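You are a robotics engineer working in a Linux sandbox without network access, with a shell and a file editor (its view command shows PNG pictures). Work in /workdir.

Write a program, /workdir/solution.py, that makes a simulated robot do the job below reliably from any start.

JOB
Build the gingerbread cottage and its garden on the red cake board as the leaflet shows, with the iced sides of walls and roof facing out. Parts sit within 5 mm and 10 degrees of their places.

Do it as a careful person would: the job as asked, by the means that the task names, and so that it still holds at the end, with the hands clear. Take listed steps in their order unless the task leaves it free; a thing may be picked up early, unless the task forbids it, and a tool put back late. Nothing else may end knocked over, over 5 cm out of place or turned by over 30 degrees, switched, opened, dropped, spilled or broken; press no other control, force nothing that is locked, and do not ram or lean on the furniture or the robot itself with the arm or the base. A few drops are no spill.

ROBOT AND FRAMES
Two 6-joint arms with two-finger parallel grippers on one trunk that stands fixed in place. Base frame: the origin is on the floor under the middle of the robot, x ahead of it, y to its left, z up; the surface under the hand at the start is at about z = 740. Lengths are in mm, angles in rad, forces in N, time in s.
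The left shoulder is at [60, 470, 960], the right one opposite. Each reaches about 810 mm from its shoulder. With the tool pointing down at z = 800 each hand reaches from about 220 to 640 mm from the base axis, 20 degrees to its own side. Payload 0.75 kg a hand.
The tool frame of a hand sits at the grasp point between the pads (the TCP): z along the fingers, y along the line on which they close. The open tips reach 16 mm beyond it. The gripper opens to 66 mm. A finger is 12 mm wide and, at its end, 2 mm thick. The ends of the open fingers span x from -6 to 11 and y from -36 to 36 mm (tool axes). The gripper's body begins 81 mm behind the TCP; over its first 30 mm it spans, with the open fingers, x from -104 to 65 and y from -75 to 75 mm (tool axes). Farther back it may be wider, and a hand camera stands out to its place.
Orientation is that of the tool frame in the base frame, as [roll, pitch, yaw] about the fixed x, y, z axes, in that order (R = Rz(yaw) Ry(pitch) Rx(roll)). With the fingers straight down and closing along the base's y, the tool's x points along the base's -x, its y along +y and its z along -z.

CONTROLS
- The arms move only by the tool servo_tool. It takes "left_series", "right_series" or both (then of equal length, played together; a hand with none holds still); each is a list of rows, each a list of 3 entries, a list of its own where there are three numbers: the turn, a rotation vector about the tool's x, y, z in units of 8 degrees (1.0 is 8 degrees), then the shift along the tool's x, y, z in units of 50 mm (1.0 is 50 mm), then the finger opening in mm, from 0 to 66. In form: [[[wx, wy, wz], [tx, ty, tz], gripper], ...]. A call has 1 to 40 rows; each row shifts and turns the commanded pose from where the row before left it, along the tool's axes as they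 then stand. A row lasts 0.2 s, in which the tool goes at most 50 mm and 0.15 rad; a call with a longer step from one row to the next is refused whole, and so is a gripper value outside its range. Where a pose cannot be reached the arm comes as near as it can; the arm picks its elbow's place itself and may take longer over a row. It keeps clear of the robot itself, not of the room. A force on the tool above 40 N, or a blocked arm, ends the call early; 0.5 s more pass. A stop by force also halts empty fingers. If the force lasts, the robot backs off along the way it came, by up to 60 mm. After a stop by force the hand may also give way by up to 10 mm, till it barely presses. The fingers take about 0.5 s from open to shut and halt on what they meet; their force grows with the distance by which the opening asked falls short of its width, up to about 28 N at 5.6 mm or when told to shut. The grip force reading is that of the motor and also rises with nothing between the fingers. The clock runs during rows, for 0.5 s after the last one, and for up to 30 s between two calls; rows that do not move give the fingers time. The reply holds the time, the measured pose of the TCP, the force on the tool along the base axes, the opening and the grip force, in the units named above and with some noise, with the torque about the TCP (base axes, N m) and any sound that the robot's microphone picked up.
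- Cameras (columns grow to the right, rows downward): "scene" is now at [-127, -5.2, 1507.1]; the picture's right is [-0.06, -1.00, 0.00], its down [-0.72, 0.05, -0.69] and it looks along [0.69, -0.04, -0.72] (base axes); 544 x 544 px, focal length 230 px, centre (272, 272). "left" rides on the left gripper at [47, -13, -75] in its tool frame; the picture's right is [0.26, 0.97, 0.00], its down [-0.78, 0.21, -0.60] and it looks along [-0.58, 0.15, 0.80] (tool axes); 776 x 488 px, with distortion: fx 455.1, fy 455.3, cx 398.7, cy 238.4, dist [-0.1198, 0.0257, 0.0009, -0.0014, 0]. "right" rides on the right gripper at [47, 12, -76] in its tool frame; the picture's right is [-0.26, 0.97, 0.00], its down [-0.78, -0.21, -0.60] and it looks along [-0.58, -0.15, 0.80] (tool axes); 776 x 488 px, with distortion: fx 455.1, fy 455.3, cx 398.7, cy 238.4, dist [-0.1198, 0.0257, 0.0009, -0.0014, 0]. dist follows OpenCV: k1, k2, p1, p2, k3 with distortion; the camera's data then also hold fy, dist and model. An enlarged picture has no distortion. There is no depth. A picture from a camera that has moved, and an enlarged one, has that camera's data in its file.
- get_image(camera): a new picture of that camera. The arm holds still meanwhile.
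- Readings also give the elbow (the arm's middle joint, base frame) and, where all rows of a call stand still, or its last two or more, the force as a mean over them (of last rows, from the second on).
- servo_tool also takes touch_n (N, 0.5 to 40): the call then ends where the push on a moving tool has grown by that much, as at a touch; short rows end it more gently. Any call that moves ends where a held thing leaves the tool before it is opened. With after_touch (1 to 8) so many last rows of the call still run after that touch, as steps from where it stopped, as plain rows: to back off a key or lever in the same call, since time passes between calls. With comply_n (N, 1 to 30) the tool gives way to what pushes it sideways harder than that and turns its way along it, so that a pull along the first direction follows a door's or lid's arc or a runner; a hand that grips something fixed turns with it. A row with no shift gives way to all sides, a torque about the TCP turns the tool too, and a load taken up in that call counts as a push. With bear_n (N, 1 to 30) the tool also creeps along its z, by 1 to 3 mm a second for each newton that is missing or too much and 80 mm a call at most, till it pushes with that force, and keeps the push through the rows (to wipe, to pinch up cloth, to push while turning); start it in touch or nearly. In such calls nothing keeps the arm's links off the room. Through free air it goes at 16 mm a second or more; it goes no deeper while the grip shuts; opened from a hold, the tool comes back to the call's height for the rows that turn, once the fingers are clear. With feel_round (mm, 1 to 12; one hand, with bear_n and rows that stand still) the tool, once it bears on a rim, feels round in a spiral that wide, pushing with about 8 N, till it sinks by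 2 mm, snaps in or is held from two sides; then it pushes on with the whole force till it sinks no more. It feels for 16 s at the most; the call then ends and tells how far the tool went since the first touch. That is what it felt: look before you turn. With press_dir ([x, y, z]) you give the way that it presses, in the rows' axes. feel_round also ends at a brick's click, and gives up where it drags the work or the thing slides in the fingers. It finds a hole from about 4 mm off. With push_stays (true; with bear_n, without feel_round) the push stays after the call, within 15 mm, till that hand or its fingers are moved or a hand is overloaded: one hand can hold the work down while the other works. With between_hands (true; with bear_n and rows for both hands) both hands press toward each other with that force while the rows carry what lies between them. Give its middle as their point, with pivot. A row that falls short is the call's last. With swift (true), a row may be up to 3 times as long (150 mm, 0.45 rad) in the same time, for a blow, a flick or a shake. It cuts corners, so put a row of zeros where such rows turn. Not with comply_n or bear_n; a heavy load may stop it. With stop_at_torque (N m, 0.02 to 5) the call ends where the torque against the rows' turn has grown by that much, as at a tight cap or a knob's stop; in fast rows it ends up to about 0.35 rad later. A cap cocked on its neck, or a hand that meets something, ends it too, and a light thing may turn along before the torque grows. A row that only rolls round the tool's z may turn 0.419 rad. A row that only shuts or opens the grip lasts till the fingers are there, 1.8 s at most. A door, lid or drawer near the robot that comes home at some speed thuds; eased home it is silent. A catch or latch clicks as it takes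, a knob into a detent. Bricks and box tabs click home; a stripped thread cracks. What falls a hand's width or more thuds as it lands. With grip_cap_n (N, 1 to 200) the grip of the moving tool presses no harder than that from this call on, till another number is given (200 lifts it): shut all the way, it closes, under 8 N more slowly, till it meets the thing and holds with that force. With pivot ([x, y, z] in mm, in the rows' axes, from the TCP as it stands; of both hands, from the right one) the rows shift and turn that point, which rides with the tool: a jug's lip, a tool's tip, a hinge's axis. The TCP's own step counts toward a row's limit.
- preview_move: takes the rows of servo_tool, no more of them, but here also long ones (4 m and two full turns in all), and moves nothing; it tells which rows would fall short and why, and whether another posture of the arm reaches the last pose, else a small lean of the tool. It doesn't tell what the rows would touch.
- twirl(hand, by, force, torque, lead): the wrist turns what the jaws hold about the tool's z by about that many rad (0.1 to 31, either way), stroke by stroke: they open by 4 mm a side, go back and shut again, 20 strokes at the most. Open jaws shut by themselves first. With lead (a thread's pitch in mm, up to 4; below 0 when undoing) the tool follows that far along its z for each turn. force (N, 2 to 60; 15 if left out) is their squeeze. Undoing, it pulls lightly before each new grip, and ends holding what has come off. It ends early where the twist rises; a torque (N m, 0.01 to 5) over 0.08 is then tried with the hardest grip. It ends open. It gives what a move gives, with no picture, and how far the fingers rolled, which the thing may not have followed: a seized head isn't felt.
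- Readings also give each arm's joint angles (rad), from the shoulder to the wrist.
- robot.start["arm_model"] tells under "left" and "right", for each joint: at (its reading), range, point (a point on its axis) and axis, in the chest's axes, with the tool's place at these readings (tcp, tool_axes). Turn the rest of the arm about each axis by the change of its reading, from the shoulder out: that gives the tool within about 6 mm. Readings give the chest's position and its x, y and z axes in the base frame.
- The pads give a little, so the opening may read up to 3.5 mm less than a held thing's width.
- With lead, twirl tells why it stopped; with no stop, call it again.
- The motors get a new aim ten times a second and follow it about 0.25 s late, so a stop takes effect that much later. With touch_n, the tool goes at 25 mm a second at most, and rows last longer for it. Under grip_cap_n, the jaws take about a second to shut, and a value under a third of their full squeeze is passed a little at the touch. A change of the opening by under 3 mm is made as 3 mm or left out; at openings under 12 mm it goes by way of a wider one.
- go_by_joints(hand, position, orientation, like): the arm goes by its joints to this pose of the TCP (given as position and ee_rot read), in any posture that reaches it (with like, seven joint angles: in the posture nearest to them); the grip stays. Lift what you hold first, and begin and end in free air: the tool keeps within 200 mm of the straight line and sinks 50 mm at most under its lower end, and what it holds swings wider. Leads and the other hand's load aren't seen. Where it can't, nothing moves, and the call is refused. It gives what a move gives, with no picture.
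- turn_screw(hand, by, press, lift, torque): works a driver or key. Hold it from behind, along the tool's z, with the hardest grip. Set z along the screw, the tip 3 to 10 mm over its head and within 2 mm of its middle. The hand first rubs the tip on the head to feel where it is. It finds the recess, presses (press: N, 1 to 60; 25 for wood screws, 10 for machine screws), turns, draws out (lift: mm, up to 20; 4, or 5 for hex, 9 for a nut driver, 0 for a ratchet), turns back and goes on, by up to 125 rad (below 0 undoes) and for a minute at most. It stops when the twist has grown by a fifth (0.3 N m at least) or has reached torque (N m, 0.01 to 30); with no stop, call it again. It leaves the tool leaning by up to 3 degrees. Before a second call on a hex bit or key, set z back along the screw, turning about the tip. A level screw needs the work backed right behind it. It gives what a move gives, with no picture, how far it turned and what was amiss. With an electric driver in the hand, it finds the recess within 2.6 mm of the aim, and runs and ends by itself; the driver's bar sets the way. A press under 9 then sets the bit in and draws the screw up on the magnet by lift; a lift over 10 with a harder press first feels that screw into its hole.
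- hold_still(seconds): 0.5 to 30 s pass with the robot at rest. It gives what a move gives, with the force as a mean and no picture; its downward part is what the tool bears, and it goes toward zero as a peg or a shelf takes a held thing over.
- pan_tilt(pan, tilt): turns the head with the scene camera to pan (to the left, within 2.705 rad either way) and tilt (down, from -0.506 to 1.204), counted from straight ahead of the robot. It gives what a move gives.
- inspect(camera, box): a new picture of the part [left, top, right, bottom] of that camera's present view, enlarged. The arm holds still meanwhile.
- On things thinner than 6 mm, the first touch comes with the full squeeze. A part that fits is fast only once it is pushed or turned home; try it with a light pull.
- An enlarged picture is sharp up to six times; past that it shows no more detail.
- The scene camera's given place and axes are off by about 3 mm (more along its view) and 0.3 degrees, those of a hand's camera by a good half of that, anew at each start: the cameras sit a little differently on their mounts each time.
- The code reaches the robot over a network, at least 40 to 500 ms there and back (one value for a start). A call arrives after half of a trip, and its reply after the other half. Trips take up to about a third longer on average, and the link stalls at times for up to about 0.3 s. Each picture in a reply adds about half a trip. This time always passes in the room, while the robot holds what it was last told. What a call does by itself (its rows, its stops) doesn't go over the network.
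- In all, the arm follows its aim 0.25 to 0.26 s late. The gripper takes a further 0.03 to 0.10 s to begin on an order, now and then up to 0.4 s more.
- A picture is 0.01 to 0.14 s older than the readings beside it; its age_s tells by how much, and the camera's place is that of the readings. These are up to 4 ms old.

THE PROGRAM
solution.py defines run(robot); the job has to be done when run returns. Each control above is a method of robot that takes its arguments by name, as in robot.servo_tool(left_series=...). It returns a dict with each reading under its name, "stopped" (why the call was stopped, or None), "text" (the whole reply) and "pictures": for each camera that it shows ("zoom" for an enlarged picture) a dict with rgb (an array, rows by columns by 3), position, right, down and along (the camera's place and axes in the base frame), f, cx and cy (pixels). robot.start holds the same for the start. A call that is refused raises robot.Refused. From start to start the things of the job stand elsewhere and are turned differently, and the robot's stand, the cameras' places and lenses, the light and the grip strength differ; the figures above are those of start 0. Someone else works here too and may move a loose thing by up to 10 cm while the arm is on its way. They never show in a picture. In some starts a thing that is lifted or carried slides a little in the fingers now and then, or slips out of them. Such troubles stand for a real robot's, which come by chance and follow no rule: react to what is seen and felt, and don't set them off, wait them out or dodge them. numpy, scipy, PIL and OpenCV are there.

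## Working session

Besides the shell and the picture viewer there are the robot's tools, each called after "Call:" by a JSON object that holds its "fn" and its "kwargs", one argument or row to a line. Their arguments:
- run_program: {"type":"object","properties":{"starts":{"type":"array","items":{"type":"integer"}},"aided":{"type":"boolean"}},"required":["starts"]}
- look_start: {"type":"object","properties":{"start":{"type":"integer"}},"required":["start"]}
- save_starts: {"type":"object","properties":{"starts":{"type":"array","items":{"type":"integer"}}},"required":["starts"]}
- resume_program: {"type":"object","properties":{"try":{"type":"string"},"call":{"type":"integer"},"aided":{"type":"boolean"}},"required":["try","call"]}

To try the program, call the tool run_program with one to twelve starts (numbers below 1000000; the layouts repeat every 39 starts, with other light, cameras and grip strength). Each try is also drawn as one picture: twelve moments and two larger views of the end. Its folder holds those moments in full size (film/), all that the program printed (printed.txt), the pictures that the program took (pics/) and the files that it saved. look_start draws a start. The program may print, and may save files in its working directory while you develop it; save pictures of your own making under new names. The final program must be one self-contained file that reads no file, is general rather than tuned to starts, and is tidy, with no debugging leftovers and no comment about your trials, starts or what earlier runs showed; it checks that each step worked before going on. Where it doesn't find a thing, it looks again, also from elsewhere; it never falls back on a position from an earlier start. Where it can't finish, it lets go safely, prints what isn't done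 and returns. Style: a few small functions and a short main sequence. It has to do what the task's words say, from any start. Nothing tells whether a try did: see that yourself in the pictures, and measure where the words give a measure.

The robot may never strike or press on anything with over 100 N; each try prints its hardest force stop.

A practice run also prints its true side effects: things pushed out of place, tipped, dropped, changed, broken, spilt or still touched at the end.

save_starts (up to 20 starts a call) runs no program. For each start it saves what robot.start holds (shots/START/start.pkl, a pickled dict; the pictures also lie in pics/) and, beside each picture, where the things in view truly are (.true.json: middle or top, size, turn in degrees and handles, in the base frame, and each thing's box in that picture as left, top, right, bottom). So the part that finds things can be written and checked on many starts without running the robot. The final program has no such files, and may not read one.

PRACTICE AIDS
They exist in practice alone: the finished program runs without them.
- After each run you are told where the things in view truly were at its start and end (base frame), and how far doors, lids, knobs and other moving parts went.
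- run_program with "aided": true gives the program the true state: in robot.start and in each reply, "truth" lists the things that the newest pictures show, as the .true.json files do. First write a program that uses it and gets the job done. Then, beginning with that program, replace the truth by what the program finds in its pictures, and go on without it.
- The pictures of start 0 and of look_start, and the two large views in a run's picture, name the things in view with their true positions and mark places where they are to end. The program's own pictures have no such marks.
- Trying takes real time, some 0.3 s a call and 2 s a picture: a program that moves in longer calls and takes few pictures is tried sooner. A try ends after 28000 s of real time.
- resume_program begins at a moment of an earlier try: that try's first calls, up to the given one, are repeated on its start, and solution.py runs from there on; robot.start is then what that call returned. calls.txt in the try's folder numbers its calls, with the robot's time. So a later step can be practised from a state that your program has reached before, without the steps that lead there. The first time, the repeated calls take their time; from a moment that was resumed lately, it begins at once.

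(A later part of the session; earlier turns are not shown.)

```bash
cd /workdir; ls; ls dev; cat dev/base.py; cat dev/k2.py; cat dev/vt.py; cat dev/montage.py
```

```text
dev
pics
runs
shots
solution.py
start0
tmp
base.py
e1.py
e2.py
e3.py
e4.py
k2.py
kin.py
montage.py
vt.py
import numpy as np, cv2, pickle, time
from scipy.spatial.transform import Rotation as Rot
np.set_printoptions(precision=2,suppress=True,linewidth=200)
def rot(v): return Rot.from_rotvec(np.asarray(v,float)).as_matrix()
def T(R=np.eye(3),p=(0,0,0)):
    M=np.eye(4);M[:3,:3]=R;M[:3,3]=p;return M
def Rx(d): return rot([np.radians(d),0,0])
def Ry(d): return rot([0,np.radians(d),0])
def Rz(d): return rot([0,0,np.radians(d)])
DOWN=np.diag([-1.,1,-1])
def pose(r,h): return T(Rot.from_euler('xyz',r[h+'_ee_rot']).as_matrix(),r[h+'_position'])
def diff(A,B): return np.r_[B[:3,3]-A[:3,3],np.degrees(Rot.from_matrix(B[:3,:3]@A[:3,:3].T).as_rotvec())]
def rows_to(A,B,g,step=35,ang=0.12):
    rv=Rot.from_matrix(A[:3,:3].T@B[:3,:3]).as_rotvec();d=B[:3,3]-A[:3,3]
    n=int(max(1,np.ceil(np.linalg.norm(d)/step),np.ceil(np.linalg.norm(rv)/ang)))
    rows=[];R=A[:3,:3]
    for i in range(n):
        rows.append([(rv/n/np.radians(8)).tolist(),(R.T@d/n/50).tolist(),float(g)]);R=R@rot(rv/n)
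    return rows
LOG=[]
class Bot:
    def __init__(s,robot):
        s.r=robot;s.last=robot.start;s.cmd={h:pose(s.last,h) for h in('left','right')};s.g={h:s.last[h+'_opening'] for h in('left','right')}
    def call(s,name,tag='',**k):
        t=time.time();r=getattr(s.r,name)(**k)
        e={a:b for a,b in r.items() if a!='pictures'};e['pictures']={c:{a:b for a,b in p.items() if a!='rgb'} for c,p in r['pictures'].items()}
        LOG.append(dict(name=name,tag=tag,r=e,wall=time.time()-t,cmd={h:m.copy() for h,m in s.cmd.items()}))
        if 'left_position' in r: s.last=r
        return r
    def go(s,h,B,g=None,step=35,hold=0,tag='',**k):
        if g is not None: s.g[h]=g
        rows=rows_to(s.cmd[h],B,s.g[h],step)+[[[0,0,0],[0,0,0],float(s.g[h])]]*hold
        s.cmd[h]=B.copy()
        for i in range(0,len(rows),40): r=s.call('servo_tool',tag,**{h+'_series':rows[i:i+40]},**k)
        print(tag,h,'t',r['t'],'meas-cmd',diff(B,pose(r,h)),'F',r[h+'_ft_force'],'open',r[h+'_opening'],r['stopped'])
        return r
    def shift(s,h,d,**k):
        B=s.cmd[h].copy();B[:3,3]+=d;return s.go(h,B,**k)
    def pic(s,c,box=None,tag=''):
        r=s.call('get_image',tag,camera=c) if box is None else s.call('inspect',tag,camera=c,box=[float(b) for b in box])
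        return r['pictures'][c if box is None else 'zoom']
    def zoom(s,P,half,tag=''):
        c=s.scene;d=np.array(P)-c['position'];z=d@c['along'];u=c['cx']+c['f']*(d@c['right'])/z;v=c['cy']+c['f']*(d@c['down'])/z;w=half*c['f']/z
        return s.pic('scene',[u-w,v-w,u+w,v+w],tag)
def save(): pickle.dump(LOG,open('log.pkl','wb'))
import numpy as np
from scipy.spatial.transform import Rotation as Rot
UPPER=np.array([59.55,300.]);FORE=300.;HAND=199.8
def turn(axis,a):
    a=np.asarray(a,float);c,s=np.cos(a),np.sin(a);R=np.zeros(a.shape+(3,3));i,j=(axis+1)%3,(axis+2)%3
    R[...,axis,axis]=1;R[...,i,i]=R[...,j,j]=c;R[...,i,j]=-s;R[...,j,i]=s;return R
def sign(h): s=-1 if h=='left' else 1;return np.array([s,1,1,s,1,s])
def fk(h,q):
    q=np.asarray(q)*sign(h);sh=np.array([60,470 if h=='left' else -470,960.])
    R1=turn(2,q[0])@turn(1,q[1]);e=sh+R1@[UPPER[0],0,UPPER[1]];R2=R1@turn(1,q[2]);w=e+R2[:,2]*FORE
    R=R2@turn(2,q[3])@turn(1,q[4])@turn(2,q[5]);M=np.eye(4);M[:3,:3]=R;M[:3,3]=w+R[:,2]*HAND;return M,e,w,sh
def ik(h,M):
    sh=np.array([60,470 if h=='left' else -470,960.]);w=M[:3,3]-M[:3,2]*HAND-sh;L=np.hypot(*UPPER);d=np.linalg.norm(w);o=np.arctan2(*UPPER)
    q1=np.arctan2(w[1],w[0]);b=np.arccos(np.clip((d*d-L*L-FORE**2)/(2*L*FORE),-1,1));q3=b+o
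    q2=np.arctan2(np.hypot(w[0],w[1]),w[2])-np.arctan2(FORE*np.sin(b),L+FORE*np.cos(b))-o
    R=(turn(2,q1)@turn(1,q2+q3)).T@M[:3,:3]
    return np.array([q1,q2,q3,np.arctan2(R[1,2],R[0,2]),np.arccos(R[2,2]),np.arctan2(R[2,1],-R[2,0])])*sign(h)
import numpy as np,cv2,json,glob,pickle,sys
sys.path.insert(0,'/workdir/dev')
from montage import montage
np.set_printoptions(precision=2,suppress=True,linewidth=200)
def load(path):
    c=json.load(open(path+'.json'));c={k:(np.array(v) if isinstance(v,list) else v) for k,v in c.items()}
    c['rgb']=cv2.imread(path+'.png')[...,::-1].copy();return c
def proj(c,P):
    d=np.asarray(P,float)-c['position'];z=d@c['along']
    return np.stack([c['cx']+c['f']*(d@c['right'])/z,c['cy']+c['f']*(d@c['down'])/z],-1)
def back(c,uv,z):
    uv=np.asarray(uv,float);d=c['along']+((uv[...,:1]-c['cx'])*c['right']+(uv[...,1:]-c['cy'])*c['down'])/c['f']
    return c['position']+d*((z-c['position'][2])/d[...,2:])
def rect(c,o,ex,ey,w,h,s):
    U,V=np.meshgrid((np.arange(int(w*s))+.5)/s-w/2,h/2-(np.arange(int(h*s))+.5)/s)
    uv=proj(c,np.array(o)+U[...,None]*np.array(ex)+V[...,None]*np.array(ey)).astype(np.float32)-.5
    return cv2.remap(c['rgb'],uv[...,0],uv[...,1],cv2.INTER_CUBIC)[...,::-1].copy()
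def grid(im,w,h,s,step=10):
    im=im.copy()
    for u in np.arange(-(w//2//step)*step,w/2,step):
        x=int((u+w/2)*s);cv2.line(im,(x,0),(x,8),(0,255,255),1);cv2.putText(im,str(int(u)),(x-8,20),0,.3,(0,255,255),1)
        for v in np.arange(-(h//2//step)*step,h/2,step): cv2.circle(im,(x,int((h/2-v)*s)),1,(255,255,0),-1)
    for v in np.arange(-(h//2//step)*step,h/2,step):
        y=int((h/2-v)*s);cv2.putText(im,str(int(v)),(2,y+3),0,.3,(0,255,255),1)
    return im
import cv2,numpy as np,sys
def montage(ims,cols,out,labels=None):
    h=max(i.shape[0] for i in ims);w=max(i.shape[1] for i in ims)
    rows=(len(ims)+cols-1)//cols
    M=np.zeros((rows*h,cols*w,3),np.uint8)
    for k,i in enumerate(ims):
        r,c=divmod(k,cols);M[r*h:r*h+i.shape[0],c*w:c*w+i.shape[1]]=i
        if labels: cv2.putText(M,str(labels[k]),(c*w+4,r*h+18),0,0.6,(0,255,255),2)
    cv2.imwrite(out,M)
```

```bash
cd /workdir; cat dev/e4.py; for s in 9 12 20 21 27 38; do echo == $s; grep '##' runs/007_start$s/printed.txt | cut -c1-220 | head -40; done
```

```text
import re
def run(robot):
    b=Bot(robot);b.scene=robot.start['pictures']['scene']
    x0=robot.start['left_position'][0]
    cap={324:200,339:200,447:14,314:14,385:8,268:20}.get(int(x0),14);print('cap',cap,time.time())
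    b.go('left',T(DOWN,[300,480,1000]))
    tr=b.call('get_image',camera='scene')['truth']
    parts=[t for t in tr if any(w in t['name'] for w in('wall','gable','roof'))]
    def rep(tag,t):
        r=b.last;M=pose(r,'left');c=min((u for u in r['truth'] if u['name']==t['name']),key=lambda u:np.linalg.norm(u['centre']-M[:3,3]))
        print('##',tag,t['name'][12:],np.array(c['centre'])-M[:3,3],c['yaw'],c['tilt'],'open',r['left_opening'],r['left_grip_force'],r['left_ft_force'],r['stopped'],re.findall('heard.*',r['text']))
    for t in parts[:1]+parts[2:5]:
        R=Rz(t['yaw']+180)@DOWN;x,y=t['centre'][:2];z=t['foot_top_z'][1]-(4 if 'gable' not in t['name'] else 10)
        x-=2;y+=3
        b.go('left',T(R,[x,y,930]),g=30);b.go('left',T(R,[x,y,z]),step=25);rep('down',t)
        b.go('left',b.cmd['left'],g=0,grip_cap_n=cap);rep('shut',t);q=pose(b.last,'left')
        b.go('left',T(R,[x,y,z+130]),step=20);rep('up',t)
        b.go('left',T(R,[x-60,y-120,z+130]));rep('away',t)
        b.go('left',T(R,[x,y,z+130]));rep('back',t)
        b.go('left',T(R,[x,y,z+25]),step=25);rep('over',t)
        b.go('left',T(R,[x,y,z]),step=6);rep('in',t);print('##   ',diff(q,pose(b.last,'left')))
        b.go('left',b.cmd['left'],g=30);rep('open',t)
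        b.go('left',T(R,[x,y,930]))
    print(time.time());save()
== 9
## down side wall [ -3.9  -0.8 -35.4] -87.0 0 open 30.0 0.1 [0.8, 0.7, 2.6] None []
## shut side wall [  0.7  -1.2 -33.7] -87.0 1 open 3.4 33.0 [-1.0, -0.2, 9.3] None []
## up side wall [  3.    2.7 -33.3] -86.0 1 open 2.9 32.8 [-0.1, -0.4, -4.3] None []
## away side wall [  5.7  -0.1 -33.6] -86.0 2 open 2.9 33.0 [-2.5, 4.1, -1.5] None []
## back side wall [  4.    1.6 -33.4] -85.0 1 open 2.9 33.2 [3.1, -2.8, -0.3] None []
## over side wall [  2.3  -0.4 -33.4] -86.0 1 open 2.9 32.7 [0.7, -0.3, 1.4] None []
## in side wall [  1.2  -1.1 -32.4] -86.0 1 open 3.4 32.9 [-5.9, 7.0, 34.5] None []
##    [ 4.5  -2.1  10.7  -0.95 -1.66  0.2 ]
## open side wall [  9.4   0.  -32.5] -86.0 10 open 29.9 0.1 [-0.2, -0.1, -0.2] None []
## down door gable [  2.    2.8 -51. ] -87.0 0 open 29.9 0.1 [0.4, -0.7, 1.9] None []
## shut door gable [  0.8   2.6 -50.6] -87.0 1 open 4.3 33.1 [0.7, -0.2, 4.1] None []
## up door gable [ -0.7   2.  -65.9] -85.0 2 open 3.6 33.1 [0.8, 0.0, -3.9] None []
## away door gable [  2.4   2.4 -66.8] -85.0 3 open 3.6 33.1 [-5.9, 3.3, -2.7] None []
## back door gable [  1.2   1.5 -66.7] -84.0 2 open 3.6 32.8 [-8.2, 1.5, -2.4] None []
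## over door gable [  1.7   0.7 -66.7] -86.0 3 open 3.6 32.3 [0.0, 0.3, 1.0] None []
## in door gable [ -2.    2.9 -63.9] -86.0 3 open 3.8 33.2 [0.1, -0.3, 17.8] None []
##    [ 6.8   0.7  13.3  -0.21 -1.5  -0.2 ]
## open door gable [  7.    2.5 -50. ] -87.0 8 open 29.8 0.0 [1.0, -1.0, 2.1] None []
## down window gable [  1.5   0.8 -52.8] -87.0 0 open 29.8 0.1 [0.5, 0.6, 2.0] None []
## shut window gable [  0.7   0.3 -52.2] -86.0 0 open 3.2 32.8 [4.1, -0.5, 5.4] None []
## up window gable [ -0.8   0.3 -52.1] -85.0 1 open 2.9 33.0 [1.0, -1.2, -3.1] None []
## away window gable [  0.9   1.7 -52.5] -85.0 0 open 2.9 33.1 [8.5, -5.2, -0.4] None []
## back window gable [  0.5   0.4 -58.5] -84.0 1 open 2.9 32.9 [-9.5, 1.9, -3.3] None []
## over window gable [  1.1   0.  -58.8] -85.0 1 open 2.9 32.8 [1.0, -0.6, 1.5] None []
## in window gable [ -0.1   0.6 -58.6] -85.0 1 open 3.0 32.5 [-0.4, 0.1, 13.0] None []
##    [ 1.8  -0.3   6.4   0.14 -0.57  0.01]
## open window gable [  0.7   1.8 -50.5] -86.0 0 open 29.9 0.1 [0.2, -1.1, 2.7] None []
## down roof panel [ -0.4  -1.3 -47.4] -87.0 0 open 29.9 0.0 [1.6, 0.2, 2.2] None []
## shut roof panel [  1.7  -1.1 -46.6] -87.0 0 open 3.8 33.3 [1.2, 1.4, 6.5] None []
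## up roof panel [  1.8   1.3 -46.8] -86.0 1 open 3.7 32.7 [0.7, 1.0, -3.2] None []
## away roof panel [  4.7   0.3 -46.5] -85.0 2 open 3.7 32.2 [-3.8, 3.3, -2.3] None []
## back roof panel [  2.    0.7 -46.4] -85.0 1 open 3.7 33.3 [3.9, -2.3, -1.1] None []
## over roof panel [  1.8  -1.1 -46.6] -86.0 1 open 3.7 32.3 [1.2, -0.6, 1.0] None []
## in roof panel [  1.4  -1.3 -46.6] -86.0 1 open 3.7 33.5 [0.3, -0.5, 1.7] None []
##    [-0.7  -0.8   2.    0.23  0.07  0.06]
## open roof panel [  1.9  -1.1 -48.1] -86.0 0 open 29.8 0.1 [-0.7, -0.4, 1.3] None []
== 12
## down side wall [ -2.   -0.5 -35. ] -84.0 0 open 29.9 0.2 [1.3, 0.0, 2.1] None []
## shut side wall [ -0.5   0.  -34. ] -83.0 1 open 4.1 28.0 [2.0, -0.1, 5.8] None []
## up side wall [ -2.4  -0.7 -33.9] -82.0 2 open 3.7 27.8 [0.8, -0.1, -3.2] None []
## away side wall [ -1.7   1.9 -33.4] -82.0 1 open 3.7 28.2 [-1.3, 3.7, -1.7] None []
## back side wall [ -1.1  -0.1 -34.2] -82.0 1 open 3.7 28.3 [4.6, -2.4, 0.2] None []
## over side wall [ -0.2  -0.9 -33.7] -82.0 1 open 3.7 28.3 [0.3, -1.2, 1.9] None []
## in side wall [ -0.3   0.7 -33.1] -83.0 2 open 4.1 27.9 [-0.3, 0.5, 8.0] None []
##    [-0.2  -1.7   2.1  -0.13 -0.42 -0.34]
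## open side wall [  0.4   0.1 -33.6] -84.0 0 open 29.9 0.1 [0.5, 0.5, 2.5] None []
## down door gable [  0.2   0.  -52.3] -84.0 0 open 29.9 0.1 [0.0, -0.7, 2.7] None []
## shut door gable [ -0.3   0.1 -51.5] -83.0 0 open 4.4 27.8 [2.3, -0.4, 4.2] None []
## up door gable [ -3.3   0.  -51.3] -83.0 3 open 4.1 27.8 [0.8, 0.4, -4.7] None []
## away door gable [ -1.8   1.4 -50.7] -83.0 2 open 4.1 27.9 [-4.0, 3.9, -2.7] None []
## back door gable [ -2.2  -0.3 -51.4] -82.0 2 open 4.1 28.3 [-4.0, 2.3, -2.5] None []
## over door gable [ -1.1  -0.7 -51.8] -81.0 1 open 4.1 27.7 [-0.1, -0.7, 1.3] None []
## in door gable [ -2.4   0.3 -51.5] -81.0 3 open 4.1 28.2 [0.5, -1.5, 14.1] None []
##    [ 2.1  -1.2  11.   -0.37 -0.85  0.48]
## open door gable [  6.8   1.  -51.1] -84.0 6 open 30.3 0.1 [0.3, 0.3, 1.4] None []
## down window gable [  2.3  -1.7 -51.5] -84.0 0 open 30.3 0.1 [1.2, 0.2, 1.9] None []
## shut window gable [  0.3  -1.7 -51.1] -83.0 1 open 4.1 28.1 [-0.1, 1.0, 2.9] None []
## up window gable [ -2.7  -1.3 -50.5] -83.0 3 open 3.7 27.9 [0.5, -0.5, -3.3] None []
## away window gable [ -1.8  -0.3 -50.2] -83.0 3 open 3.7 28.2 [-2.8, 2.2, -3.9] None []
## back window gable [ -1.2  -1.4 -50.8] -82.0 2 open 3.7 27.6 [-8.6, 3.3, -2.8] None []
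## over window gable [ -1.4  -2.5 -50.8] -82.0 1 open 3.7 27.8 [0.3, -0.9, 1.8] None []
## in window gable [ -0.6   0.3 -50.3] -83.0 4 open 3.7 28.4 [1.6, -2.1, 5.8] None []
##    [ 1.9  -4.    5.2  -0.21 -0.71 -0.39]
## open window gable [ -0.7   1.6 -56.1] -83.0 0 open 29.9 0.0 [0.1, 0.0, 0.2] None []
## down roof panel [  1.3  -3.7 -47.9] -84.0 0 open 29.9 0.1 [0.1, 0.5, 1.7] None []
## shut roof panel [  0.7  -3.6 -46.9] -82.0 0 open 4.1 28.1 [1.7, -0.4, 4.4] None []
## up roof panel [ -2.1  -4.5 -46.8] -82.0 2 open 4.1 28.2 [0.5, 0.2, -3.5] None []
## away roof panel [ -1.1  -1.9 -46.7] -82.0 1 open 4.1 27.7 [-2.6, 3.8, -1.4] None []
## back roof panel [ -0.8  -4.1 -47.2] -82.0 2 open 4.1 28.2 [5.3, -2.8, -0.9] None []
## over roof panel [  0.1  -3.9 -46.6] -81.0 1 open 4.1 27.7 [0.1, -0.2, 2.1] None []
## in roof panel [ -4.5  -4.2 -46.6] -81.0 7 open 5.1 27.7 [-2.6, 3.5, 24.7] None []
##    [ 9.2  -3.4  18.7  -0.79 -1.76  0.85]
## open roof panel [  7.2  -5.7 -30.5] -81.0 12 open 29.9 0.0 [0.7, 0.0, 1.4] None []
== 20
## down side wall [ -4.   -1.6 -34.3] -81.0 0 open 30.0 0.0 [0.5, -0.7, 1.9] None []
## shut side wall [ -0.2  -1.7 -31.6] -81.0 1 open 4.5 13.7 [-1.5, 0.4, 1.8] None []
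## up side wall [ -1.6  -2.8 -31.8] -82.0 1 open 4.5 13.7 [1.0, 0.3, -3.6] None []
## away side wall [ -3.4  -1.9 -31.8] -82.0 1 open 4.5 13.8 [-2.4, 3.5, -2.4] None []
## back side wall [ -1.6  -3.6 -31.4] -82.0 0 open 4.5 13.2 [4.2, -2.4, 0.0] None []
## over side wall [ -0.2  -2.  -31.9] -82.0 1 open 4.5 14.2 [-0.1, -0.7, 2.1] None []
## in side wall [  0.1  -1.2 -31.5] -81.0 0 open 4.5 13.8 [-0.9, -0.4, 2.6] None []
##    [-0.3  -0.5   1.9   0.17 -0.32  0.12]
## open side wall [ -0.2  -1.  -32.8] -81.0 0 open 30.5 0.0 [1.2, -1.2, 1.9] None []
## down door gable [ -1.   -0.4 -51.5] -81.0 0 open 30.5 0.1 [0.9, -0.4, 2.2] None []
## shut door gable [ -0.3  -0.3 -49.8] -82.0 0 open 4.5 13.0 [1.2, 0.0, 4.1] None []
## up door gable [ -1.9  -0.4 -49.5] -83.0 1 open 4.5 12.7 [1.5, -0.5, -2.9] None []
## away door gable [ -2.3  -0.4 -49.2] -83.0 1 open 4.5 13.1 [8.8, -5.5, 0.8] None []
## back door gable [ -0.8  -0.5 -49.5] -83.0 0 open 4.5 12.6 [-8.9, 2.4, -3.2] None []
## over door gable [  0.9  -1.  -50.1] -82.0 1 open 4.5 12.8 [0.8, 0.0, 1.6] None []
## in door gable [ -0.3  -0.5 -50.2] -82.0 0 open 4.5 13.4 [1.0, -1.0, 2.2] None []
##    [ 0.    0.2   2.4  -0.   -0.35  0.23]
## open door gable [  0.4  -0.6 -50.2] -82.0 0 open 30.5 0.1 [-0.3, 0.5, 1.9] None []
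## down window gable [ -0.4  -0.9 -51.6] -81.0 0 open 30.5 0.0 [0.7, -1.4, 1.3] None []
## shut window gable [  0.6  -2.  -47.6] -82.0 0 open 4.2 15.2 [0.0, 0.1, 2.3] None []
## up window gable [ -0.3  -0.9 -47.6] -84.0 0 open 4.2 14.2 [-12.5, 1.6, -4.4] None []
## away window gable [ -1.7  -1.2 -47.4] -84.0 2 open 4.2 14.3 [12.4, -6.7, 1.3] None []
## back window gable [  0.2  -1.2 -47. ] -83.0 0 open 4.2 14.4 [-10.6, 1.1, -4.1] None []
## over window gable [  0.6  -2.  -46.9] -82.0 0 open 4.2 14.1 [3.3, -0.4, 1.7] None []
## in window gable [ -0.3  -1.6 -47.9] -82.0 0 open 4.2 13.8 [0.4, -0.7, 2.4] None []
##    [ 0.9   1.6   3.3   0.05 -0.29  0.29]
## open window gable [  0.1  -1.2 -48.6] -82.0 0 open 30.2 0.0 [3.5, -1.4, 1.6] None []
## down roof panel [ -0.6  -2.6 -50. ] -81.0 0 open 30.2 0.1 [0.4, 0.6, 2.1] None []
## shut roof panel [  0.   -3.8 -49.2] -82.0 0 open 4.5 14.4 [0.1, -0.1, 4.3] None []
## up roof panel [ -0.9  -5.1 -49.5] -83.0 0 open 4.5 14.2 [0.0, 0.1, -3.5] None []
## away roof panel [ -2.   -4.9 -48.9] -83.0 0 open 4.5 13.6 [-3.7, 3.1, -2.4] None []
## back roof panel [ -0.1  -5.3 -48.9] -82.0 1 open 4.5 13.8 [-3.6, 0.8, -2.4] None []
## over roof panel [  1.2  -4.1 -49. ] -82.0 2 open 4.5 13.9 [1.5, -0.6, 1.9] None []
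## in roof panel [  0.2  -3.7 -49.1] -82.0 0 open 4.5 13.5 [1.3, 0.2, 3.4] None []
##    [ 0.8  -0.1  -0.1   0.24 -0.02  0.06]
## open roof panel [  0.6  -3.6 -49.1] -81.0 0 open 29.5 0.1 [-0.6, 0.3, -0.1] None []
== 21
## down side wall [ -1.6  -0.6 -33.9] -94.0 0 open 30.0 0.0 [0.6, -0.3, 1.8] None []
## shut side wall [  0.5  -2.1 -31.2] -94.0 1 open 4.6 14.5 [-0.2, 0.3, 5.4] None []
## up side wall [  3.5   1.4 -31.8] -94.0 2 open 4.3 14.0 [0.2, -0.1, -2.7] None []
## away side wall [  3.5  -2.8 -31.8] -94.0 3 open 4.3 13.8 [-2.5, 4.1, -1.4] None []
## back side wall [  2.9   1.3 -31.7] -94.0 3 open 4.3 14.1 [4.0, -2.8, -0.2] None []
## over side wall [  2.2  -1.  -31.4] -96.0 3 open 4.3 13.9 [0.3, -2.1, 1.5] None []
## in side wall [  0.4  -1.3 -24.6] -96.0 0 open 5.0 12.6 [-1.7, 0.1, 16.3] None []
##    [ 4.1  -2.8   5.4  -0.52 -0.94 -0.27]
## open side wall [ -6.8  -2.2 -22.2] -95.0 16 open 29.7 0.1 [1.7, 0.6, 2.6] None []
## down door gable [  0.    2.8 -51.4] -94.0 0 open 29.7 0.0 [0.6, -1.0, 1.9] None []
## shut door gable [  1.4   1.7 -49.4] -94.0 1 open 4.6 13.1 [0.7, -0.6, 4.5] None []
## up door gable [  2.3   1.7 -52.2] -94.0 1 open 4.6 13.4 [0.3, -0.9, -2.9] None []
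## away door gable [  3.8  -0.1 -52.2] -94.0 3 open 4.6 13.3 [-2.7, 2.7, -1.5] None []
## back door gable [  2.9   1.9 -52.3] -93.0 2 open 4.6 13.1 [-6.4, 1.6, -2.1] None []
## over door gable [  3.6   0.8 -51.7] -94.0 3 open 4.6 13.2 [0.0, 0.2, 1.0] None []
## in door gable [  1.2   1.5 -50.9] -94.0 0 open 5.3 14.5 [1.0, 0.1, 14.6] None []
##    [ 7.2   2.2  13.5  -0.53 -1.87  0.43]
## open door gable [ 11.   -0.6 -37.6] -94.0 4 open 30.0 0.1 [-0.7, 1.1, 2.0] None []
## down window gable [  0.4   2.3 -51.2] -94.0 0 open 30.0 0.1 [-0.1, -2.1, 1.3] None []
## shut window gable [  2.2   2.1 -47.9] -94.0 1 open 4.3 13.4 [1.5, -0.8, 3.8] None []
## up window gable [  2.6   3.7 -48.2] -93.0 1 open 4.3 12.6 [0.9, -0.2, -2.9] None []
## away window gable [  3.3   1.3 -48.1] -94.0 2 open 4.3 13.4 [1.8, -2.1, -1.4] None []
## back window gable [  3.7   2.9 -48.5] -93.0 2 open 4.3 13.2 [-9.0, 2.5, -2.2] None []
## over window gable [  3.2   2.6 -47.9] -94.0 3 open 4.3 13.9 [1.1, 0.7, 1.2] None []
## in window gable [  2.2   2.7 -47.7] -94.0 0 open 4.6 14.0 [0.9, 1.1, 13.0] None []
##    [ 5.    4.4  11.8  -0.08 -1.14  0.59]
## open window gable [  5.7   2.5 -37.3] -94.0 0 open 29.7 0.0 [0.6, 1.0, 2.0] None []
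## down roof panel [ -1.7  -1.5 -48.1] -94.0 0 open 29.7 0.0 [1.0, 0.4, 2.3] None []
## shut roof panel [  0.4  -0.9 -46.1] -94.0 0 open 4.3 30.5 [0.6, 0.6, 6.0] None []
## up roof panel [  2.7   0.7 -46.6] -94.0 1 open 4.0 12.4 [0.5, -1.0, -4.4] None []
## away roof panel [  3.8  -2.6 -46.5] -94.0 3 open 4.0 12.5 [-4.6, 3.3, -2.2] None []
## back roof panel [  2.7   0.4 -47.3] -94.0 2 open 4.0 12.8 [4.5, -2.1, -1.0] None []
## over roof panel [  2.3  -1.2 -46.5] -95.0 3 open 4.0 13.3 [0.2, -0.9, 1.9] None []
## in roof panel [ -1.8  -1.4 -41.8] -95.0 4 open 5.9 14.8 [-0.9, 2.4, 20.1] None []
##    [ 9.2  -2.5  15.7  -1.   -2.29  0.33]
## open roof panel [  8.7  -4.  -28.1] -95.0 7 open 29.7 0.0 [0.2, -0.4, 1.2] None []
== 27
## down side wall [ -2.5  -0.9 -34. ] -92.0 0 open 30.0 0.2 [1.2, -0.7, 1.3] None []
## shut side wall [  0.6  -0.3 -31.4] -93.0 0 open 5.2 9.0 [-0.5, 0.6, 3.6] None []
## up side wall [  1.8   0.8 -31.1] -94.0 1 open 5.2 8.5 [1.3, 0.3, -3.3] None []
## away side wall [  2.8  -1.2 -32.9] -94.0 2 open 5.2 9.6 [-2.8, 3.8, -1.0] None []
## back side wall [  2.2  -0.1 -32.1] -94.0 1 open 5.2 8.9 [4.8, -1.9, 0.5] None []
## over side wall [  1.1  -1.1 -31.4] -95.0 2 open 5.2 9.0 [0.8, 0.1, 0.7] None []
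## in side wall [  1.3  -0.3 -24.4] -95.0 1 open 5.2 7.6 [0.9, 0.4, 9.5] None []
##    [ 3.3  -4.    5.   -0.37 -0.91 -0.79]
## open side wall [ -4.9   0.5 -22.4] -96.0 16 open 30.3 0.1 [0.8, -0.5, 2.5] None []
## down door gable [  1.6   2.  -51. ] -92.0 0 open 30.3 0.0 [1.5, -1.0, 1.2] None []
## shut door gable [  1.4   1.6 -47.4] -93.0 2 open 5.5 8.7 [-3.6, 0.0, 0.7] None []
## up door gable [ -0.7   1.5 -47.9] -94.0 1 open 5.5 7.2 [0.7, 1.1, -2.9] None []
## away door gable [  1.1   1.  -48.5] -94.0 0 open 5.5 7.2 [3.9, -1.9, -1.0] None []
## back door gable [  1.2   1.8 -48. ] -94.0 1 open 5.5 7.4 [-8.1, 3.0, -2.8] None []
## over door gable [  1.7   1.5 -47.8] -94.0 1 open 5.5 7.6 [0.5, -0.9, 2.6] None []
## in door gable [  0.7   4.2 -47.3] -93.0 3 open 5.9 8.0 [0.8, -2.0, 6.2] None []
##    [ 2.7  -2.6   6.9  -0.49 -0.85  0.13]
## open door gable [  2.    2.5 -51. ] -92.0 0 open 29.6 0.1 [0.8, -0.5, 2.1] None []
## down window gable [  1.7   1.9 -51.7] -92.0 0 open 29.6 0.0 [0.6, 0.0, 1.8] None []
## shut window gable [  1.5   1.5 -44. ] -93.0 2 open 5.5 8.9 [-2.7, 0.3, 0.4] None []
## up window gable [  1.6   0.6 -43.7] -93.0 1 open 5.2 8.7 [-5.2, 0.5, -1.1] None []
## away window gable [  0.8   0.8 -44.9] -94.0 1 open 5.2 7.8 [10.1, -5.9, 0.2] None []
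## back window gable [  1.3   0.5 -44.3] -93.0 1 open 5.2 8.8 [-5.7, 2.4, -1.6] None []
## over window gable [  0.9   0.7 -44.8] -94.0 1 open 5.2 8.8 [5.4, -0.4, 0.3] None []
## in window gable [  1.4   2.2 -43.8] -93.0 3 open 5.2 8.5 [1.5, -0.8, 2.0] None []
##    [ 1.1  -2.7   1.8  -0.26 -0.92 -0.05]
## open window gable [  4.    2.3 -43.3] -92.0 1 open 30.3 0.0 [-5.2, 1.4, 0.3] None []
## down roof panel [  1.2  -3.  -43.3] -92.0 0 open 30.3 0.1 [1.8, 0.1, 2.3] None []
## shut roof panel [  1.   -2.5 -40.2] -93.0 1 open 5.2 8.7 [0.3, 0.8, 2.9] None []
## up roof panel [  0.8  -1.7 -40.2] -94.0 1 open 5.2 9.1 [-0.3, -0.8, -3.8] None []
## away roof panel [  2.1  -2.9 -40.8] -94.0 2 open 5.2 8.8 [-4.6, 2.5, -2.8] None []
## back roof panel [  1.5  -2.  -40.3] -94.0 1 open 5.2 8.6 [-2.6, 0.7, -1.6] None []
## over roof panel [  1.3  -2.5 -39.8] -95.0 2 open 5.2 8.8 [0.9, -0.3, 1.3] None []
## in roof panel [ -0.2  -1.8 -29.3] -95.0 1 open 5.9 7.8 [-0.2, -0.5, 11.0] None []
##    [ 4.2  -3.7   9.1  -0.32 -0.91 -0.1 ]
## open roof panel [ -7.2  -2.  -22.9] -95.0 12 open 29.6 0.0 [1.0, 0.3, 2.3] None []
== 38
## down side wall [ -1.7   0.3 -33.6] -90.0 0 open 30.1 0.0 [0.8, -0.2, 0.5] None []
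## shut side wall [ -0.4   0.5 -32.2] -89.0 0 open 4.8 20.5 [1.5, 0.0, 0.7] None []
## up side wall [ -1.8  -1.6 -32.7] -88.0 2 open 4.5 18.7 [0.1, 0.8, -3.3] None []
## away side wall [ -0.5   2.  -33.2] -87.0 2 open 4.5 19.3 [-2.5, 3.7, -1.9] None []
## back side wall [ -1.8  -1.2 -32.2] -87.0 2 open 4.5 19.3 [3.9, -3.8, 0.0] None []
## over side wall [ -0.4  -0.7 -31.7] -86.0 1 open 4.5 18.9 [0.1, -1.0, 2.3] None []
## in side wall [ -2.9  -0.1 -31.5] -86.0 9 open 5.8 19.9 [-3.2, 6.1, 29.8] None []
##    [ 7.5  -1.4  10.3  -1.2  -1.43  1.06]
## open side wall [  6.5  -0.3 -21.4] -86.0 15 open 30.1 0.2 [1.4, 0.3, 1.8] None []
## down door gable [  0.8   1.8 -50.3] -90.0 0 open 30.1 0.1 [1.2, -2.5, 1.7] None []
## shut door gable [  0.6   2.  -49.5] -89.0 0 open 4.8 21.2 [0.3, -1.4, 2.7] None []
## up door gable [ -2.5   1.6 -49.4] -88.0 3 open 4.5 19.5 [0.2, -0.6, -2.9] None []
## away door gable [ -2.7   4.5 -49.2] -88.0 3 open 4.5 19.8 [-2.4, 2.6, -2.8] None []
## back door gable [ -2.    1.  -49.4] -87.0 2 open 4.5 20.1 [-7.1, 1.5, -2.9] None []
## over door gable [ -1.5   1.8 -49.2] -87.0 2 open 4.5 19.7 [0.4, -0.3, 1.5] None []
## in door gable [ -2.2   3.4 -48.5] -86.0 4 open 4.8 20.1 [-0.3, -0.8, 11.6] None []
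##    [ 2.8  -0.4  10.   -0.28 -0.8   0.3 ]
## open door gable [  7.7   1.1 -43.7] -90.0 9 open 29.4 0.0 [-0.1, -0.5, 1.3] None []
## down window gable [  0.8   0.6 -49.6] -90.0 0 open 29.4 0.0 [2.1, -1.0, 2.4] None []
## shut window gable [ -0.2  -0.1 -48.7] -89.0 0 open 4.5 19.7 [0.0, -0.3, 2.8] None []
## up window gable [ -3.2  -0.3 -49.1] -88.0 3 open 4.5 19.1 [0.2, 0.0, -2.9] None []
## away window gable [ -1.9   1.7 -48.5] -88.0 3 open 4.2 19.0 [4.3, -2.9, -0.2] None []
## back window gable [ -1.4  -0.7 -48.7] -87.0 2 open 4.2 19.2 [-9.5, 2.4, -2.7] None []
## over window gable [ -1.6  -0.6 -48.6] -87.0 2 open 4.2 19.4 [1.2, -0.1, 1.8] None []
## in window gable [ -1.8   0.7 -47.8] -86.0 3 open 4.5 20.1 [1.5, -0.2, 11.2] None []
##    [ 2.6   0.2  11.1  -0.23 -0.63  0.41]
## open window gable [ -5.9  -1.  -49.6] -90.0 7 open 30.4 0.1 [0.9, 0.0, 1.8] None []
## down roof panel [ -0.5  -2.2 -46.6] -90.0 0 open 30.4 0.1 [2.2, -0.4, 1.8] None []
## shut roof panel [ -0.3  -1.7 -45.2] -88.0 0 open 4.8 21.4 [0.8, 1.2, 3.7] None []
## up roof panel [ -2.5  -3.5 -46. ] -88.0 3 open 4.5 20.7 [0.5, 0.4, -3.4] None []
## away roof panel [ -1.9  -0.9 -46.2] -88.0 2 open 4.5 20.2 [-3.0, 4.0, -2.0] None []
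## back roof panel [ -2.2  -3.1 -46.1] -87.0 2 open 4.5 20.8 [4.2, -1.9, -1.4] None []
## over roof panel [ -1.1  -3.  -45.6] -86.0 1 open 4.5 20.0 [0.8, -1.1, 0.6] None []
## in roof panel [ -0.8  -2.5 -44.8] -88.0 2 open 4.5 17.6 [-1.3, 2.3, 3.4] None []
##    [ 1.5   1.8   1.6   0.34  0.   -0.11]
## open roof panel [  0.1  -1.7 -45. ] -89.0 0 open 29.4 0.0 [-2.3, 0.9, 1.4] None []
```

View /workdir/start0/pics/000_scene.png

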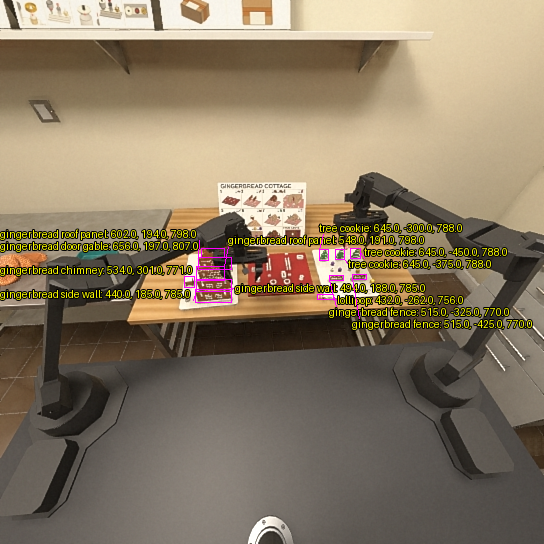

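```bash
cd /workdir; ls runs; ls runs/006_start28/pics | grep png | tr '\n' ' '; echo; ls runs/003_start0/pics | grep png | tr '\n' ' '; echo; ls runs/004_start28/pics | grep png | tr '\n' ' '; echo; ls runs/005_start28/pics | grep png | tr '\n' ' '; cat shots/0/pics/000_scene.true.json | head -c 3000
```

```text
003_start0
004_start28
005_start28
006_start28
007_start12
007_start20
007_start21
007_start27
007_start38
007_start9
000_left.png 000_right.png 000_scene.png 006_zoom.png 007_zoom.png 011_zoom.png 012_zoom.png 017_zoom.png 018_zoom.png 023_zoom.png 024_zoom.png 028_zoom.png 029_zoom.png 034_zoom.png 035_zoom.png 039_zoom.png 040_zoom.png 045_zoom.png 046_zoom.png 051_zoom.png 052_zoom.png 055_zoom.png 056_zoom.png 057_zoom.png 058_zoom.png 060_zoom.png 068_zoom.png 082_zoom.png 096_zoom.png 109_zoom.png 118_zoom.png 124_zoom.png 132_zoom.png 138_zoom.png 151_zoom.png 160_zoom.png 165_zoom.png 168_zoom.png 180_zoom.png 193_zoom.png 201_zoom.png 202_zoom.png 203_zoom.png 204_zoom.png 205_zoom.png 
000_left.png 000_right.png 000_scene.png 004_scene.png 005_zoom.png 006_zoom.png 007_zoom.png 008_zoom.png 009_zoom.png 010_zoom.png 011_zoom.png 012_zoom.png 
000_left.png 000_right.png 000_scene.png 004_zoom.png 005_zoom.png 006_zoom.png 008_left.png 009_zoom.png 010_zoom.png 085_left.png 087_left.png 089_left.png 090_zoom.png 
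000_left.png 000_right.png 000_scene.png 004_zoom.png 005_zoom.png 006_right.png 007_left.png 009_right.png 015_zoom.png 023_left.png 029_zoom.png 033_left.png 034_zoom.png 035_zoom.png 037_left.png 038_zoom.png {"time_s": 0.0, "things": [{"name": "gingerbread side wall", "centre": [440.0, 185.0, 785.0], "size": [130.0, 6.0, 66.0], "yaw": -87.0, "tilt": 0, "foot_top_z": [752.0, 818.0], "box": [195, 289, 231, 302]}, {"name": "gingerbread side wall", "centre": [494.0, 188.0, 785.0], "size": [130.0, 6.0, 66.0], "yaw": -87.0, "tilt": 0, "foot_top_z": [752.0, 818.0], "box": [196, 279, 231, 291]}, {"name": "gingerbread door gable", "centre": [656.0, 197.0, 807.0], "size": [130.0, 6.0, 111.0], "yaw": -87.0, "tilt": 0, "foot_top_z": [752.0, 863.0], "box": [201, 248, 224, 257]}, {"name": "gingerbread window gable", "centre": [710.0, 201.0, 807.0], "size": [130.0, 6.0, 111.0], "yaw": -87.0, "tilt": 0, "foot_top_z": [752.0, 863.0]}, {"name": "gingerbread roof panel", "centre": [548.0, 191.0, 798.0], "size": [130.0, 6.0, 92.0], "yaw": -87.0, "tilt": 0, "foot_top_z": [752.0, 844.0], "box": [196, 266, 224, 280]}, {"name": "gingerbread roof panel", "centre": [602.0, 194.0, 798.0], "size": [130.0, 6.0, 92.0], "yaw": -87.0, "tilt": 0, "foot_top_z": [752.0, 844.0], "box": [198, 257, 231, 269]}, {"name": "gingerbread chimney", "centre": [534.0, 301.0, 771.0], "size": [32.0, 26.0, 38.0], "yaw": -87.0, "tilt": 0, "foot_top_z": [752.0, 790.0], "box": [184, 276, 194, 287]}, {"name": "tree cookie", "centre": [645.0, -300.0, 788.0], "size": [46.0, 6.0, 72.0], "yaw": -90.0, "tilt": 0, "foot_top_z": [752.0, 824.0], "box": [319, 249, 328, 260]}, {"name": "tree cookie", "centre": [645.0, -375.0, 788.0], "size": [46.0, 6.0, 72.0], "yaw": -90.0, "tilt": 0, "foot_top_z": [752.0, 824.0], "box": [335, 249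, 344, 259]}, {"name": "tree cookie", "centre": [645.0, -450.0, 788.0], "size": [46.0, 6.0, 72.0], "yaw": -90.0, "tilt": 0, "foot_top_z": [752.0, 824.0], "box": [350, 248, 360, 258]}, {"name": "lollipop", "centre": [432.0, -262.0, 756.0], "size": [22.0, 21.0, 63.0], "yaw": 172.0, "tilt": 104, "foot_top_z": [734.0, 777.0], "box": [317, 294, 333, 299]}, {"name": "lollipop", "centre": [720.0, -409.0, 759.0], "size": [22.0, 21.0, 63.0], "yaw": -3.0, "tilt": 81, "foot_top_z": [740.0, 779.0]}, {"name": "gingerbread fence", "centre": [515.0, -325.0, 770.0], "size": [54.0, 6.0, 37.0], "yaw": -90.0, "tilt": 0, "foot_top_z": [752.0, 789.0], "box": [329, 275, 343, 280]}, {"name": "gingerbread fence", "centre": [515.0, -425.0, 770.0], "size": [54.0, 6.0, 37.0], "yaw": -90.0, "tilt": 0, "foot_top_z": [752.0, 789.0], "box": [352, 274, 366, 279]}, {"name": "gumdrop", "centre": [614.0, -336.0, 762.0], "size": [18.0, 18.0, 20.0], "yaw": 156.0, "tilt": 0, "foot_top_z": [752.0, 771.0]}, {"name": "gumdrop", "centre": [573.0, -359.0, 762.0], "size": [18.0, 18.0, 20.0], "yaw": -88.0, "tilt": 0, "foot_top_z": [752.0, 771.0]}]}
```

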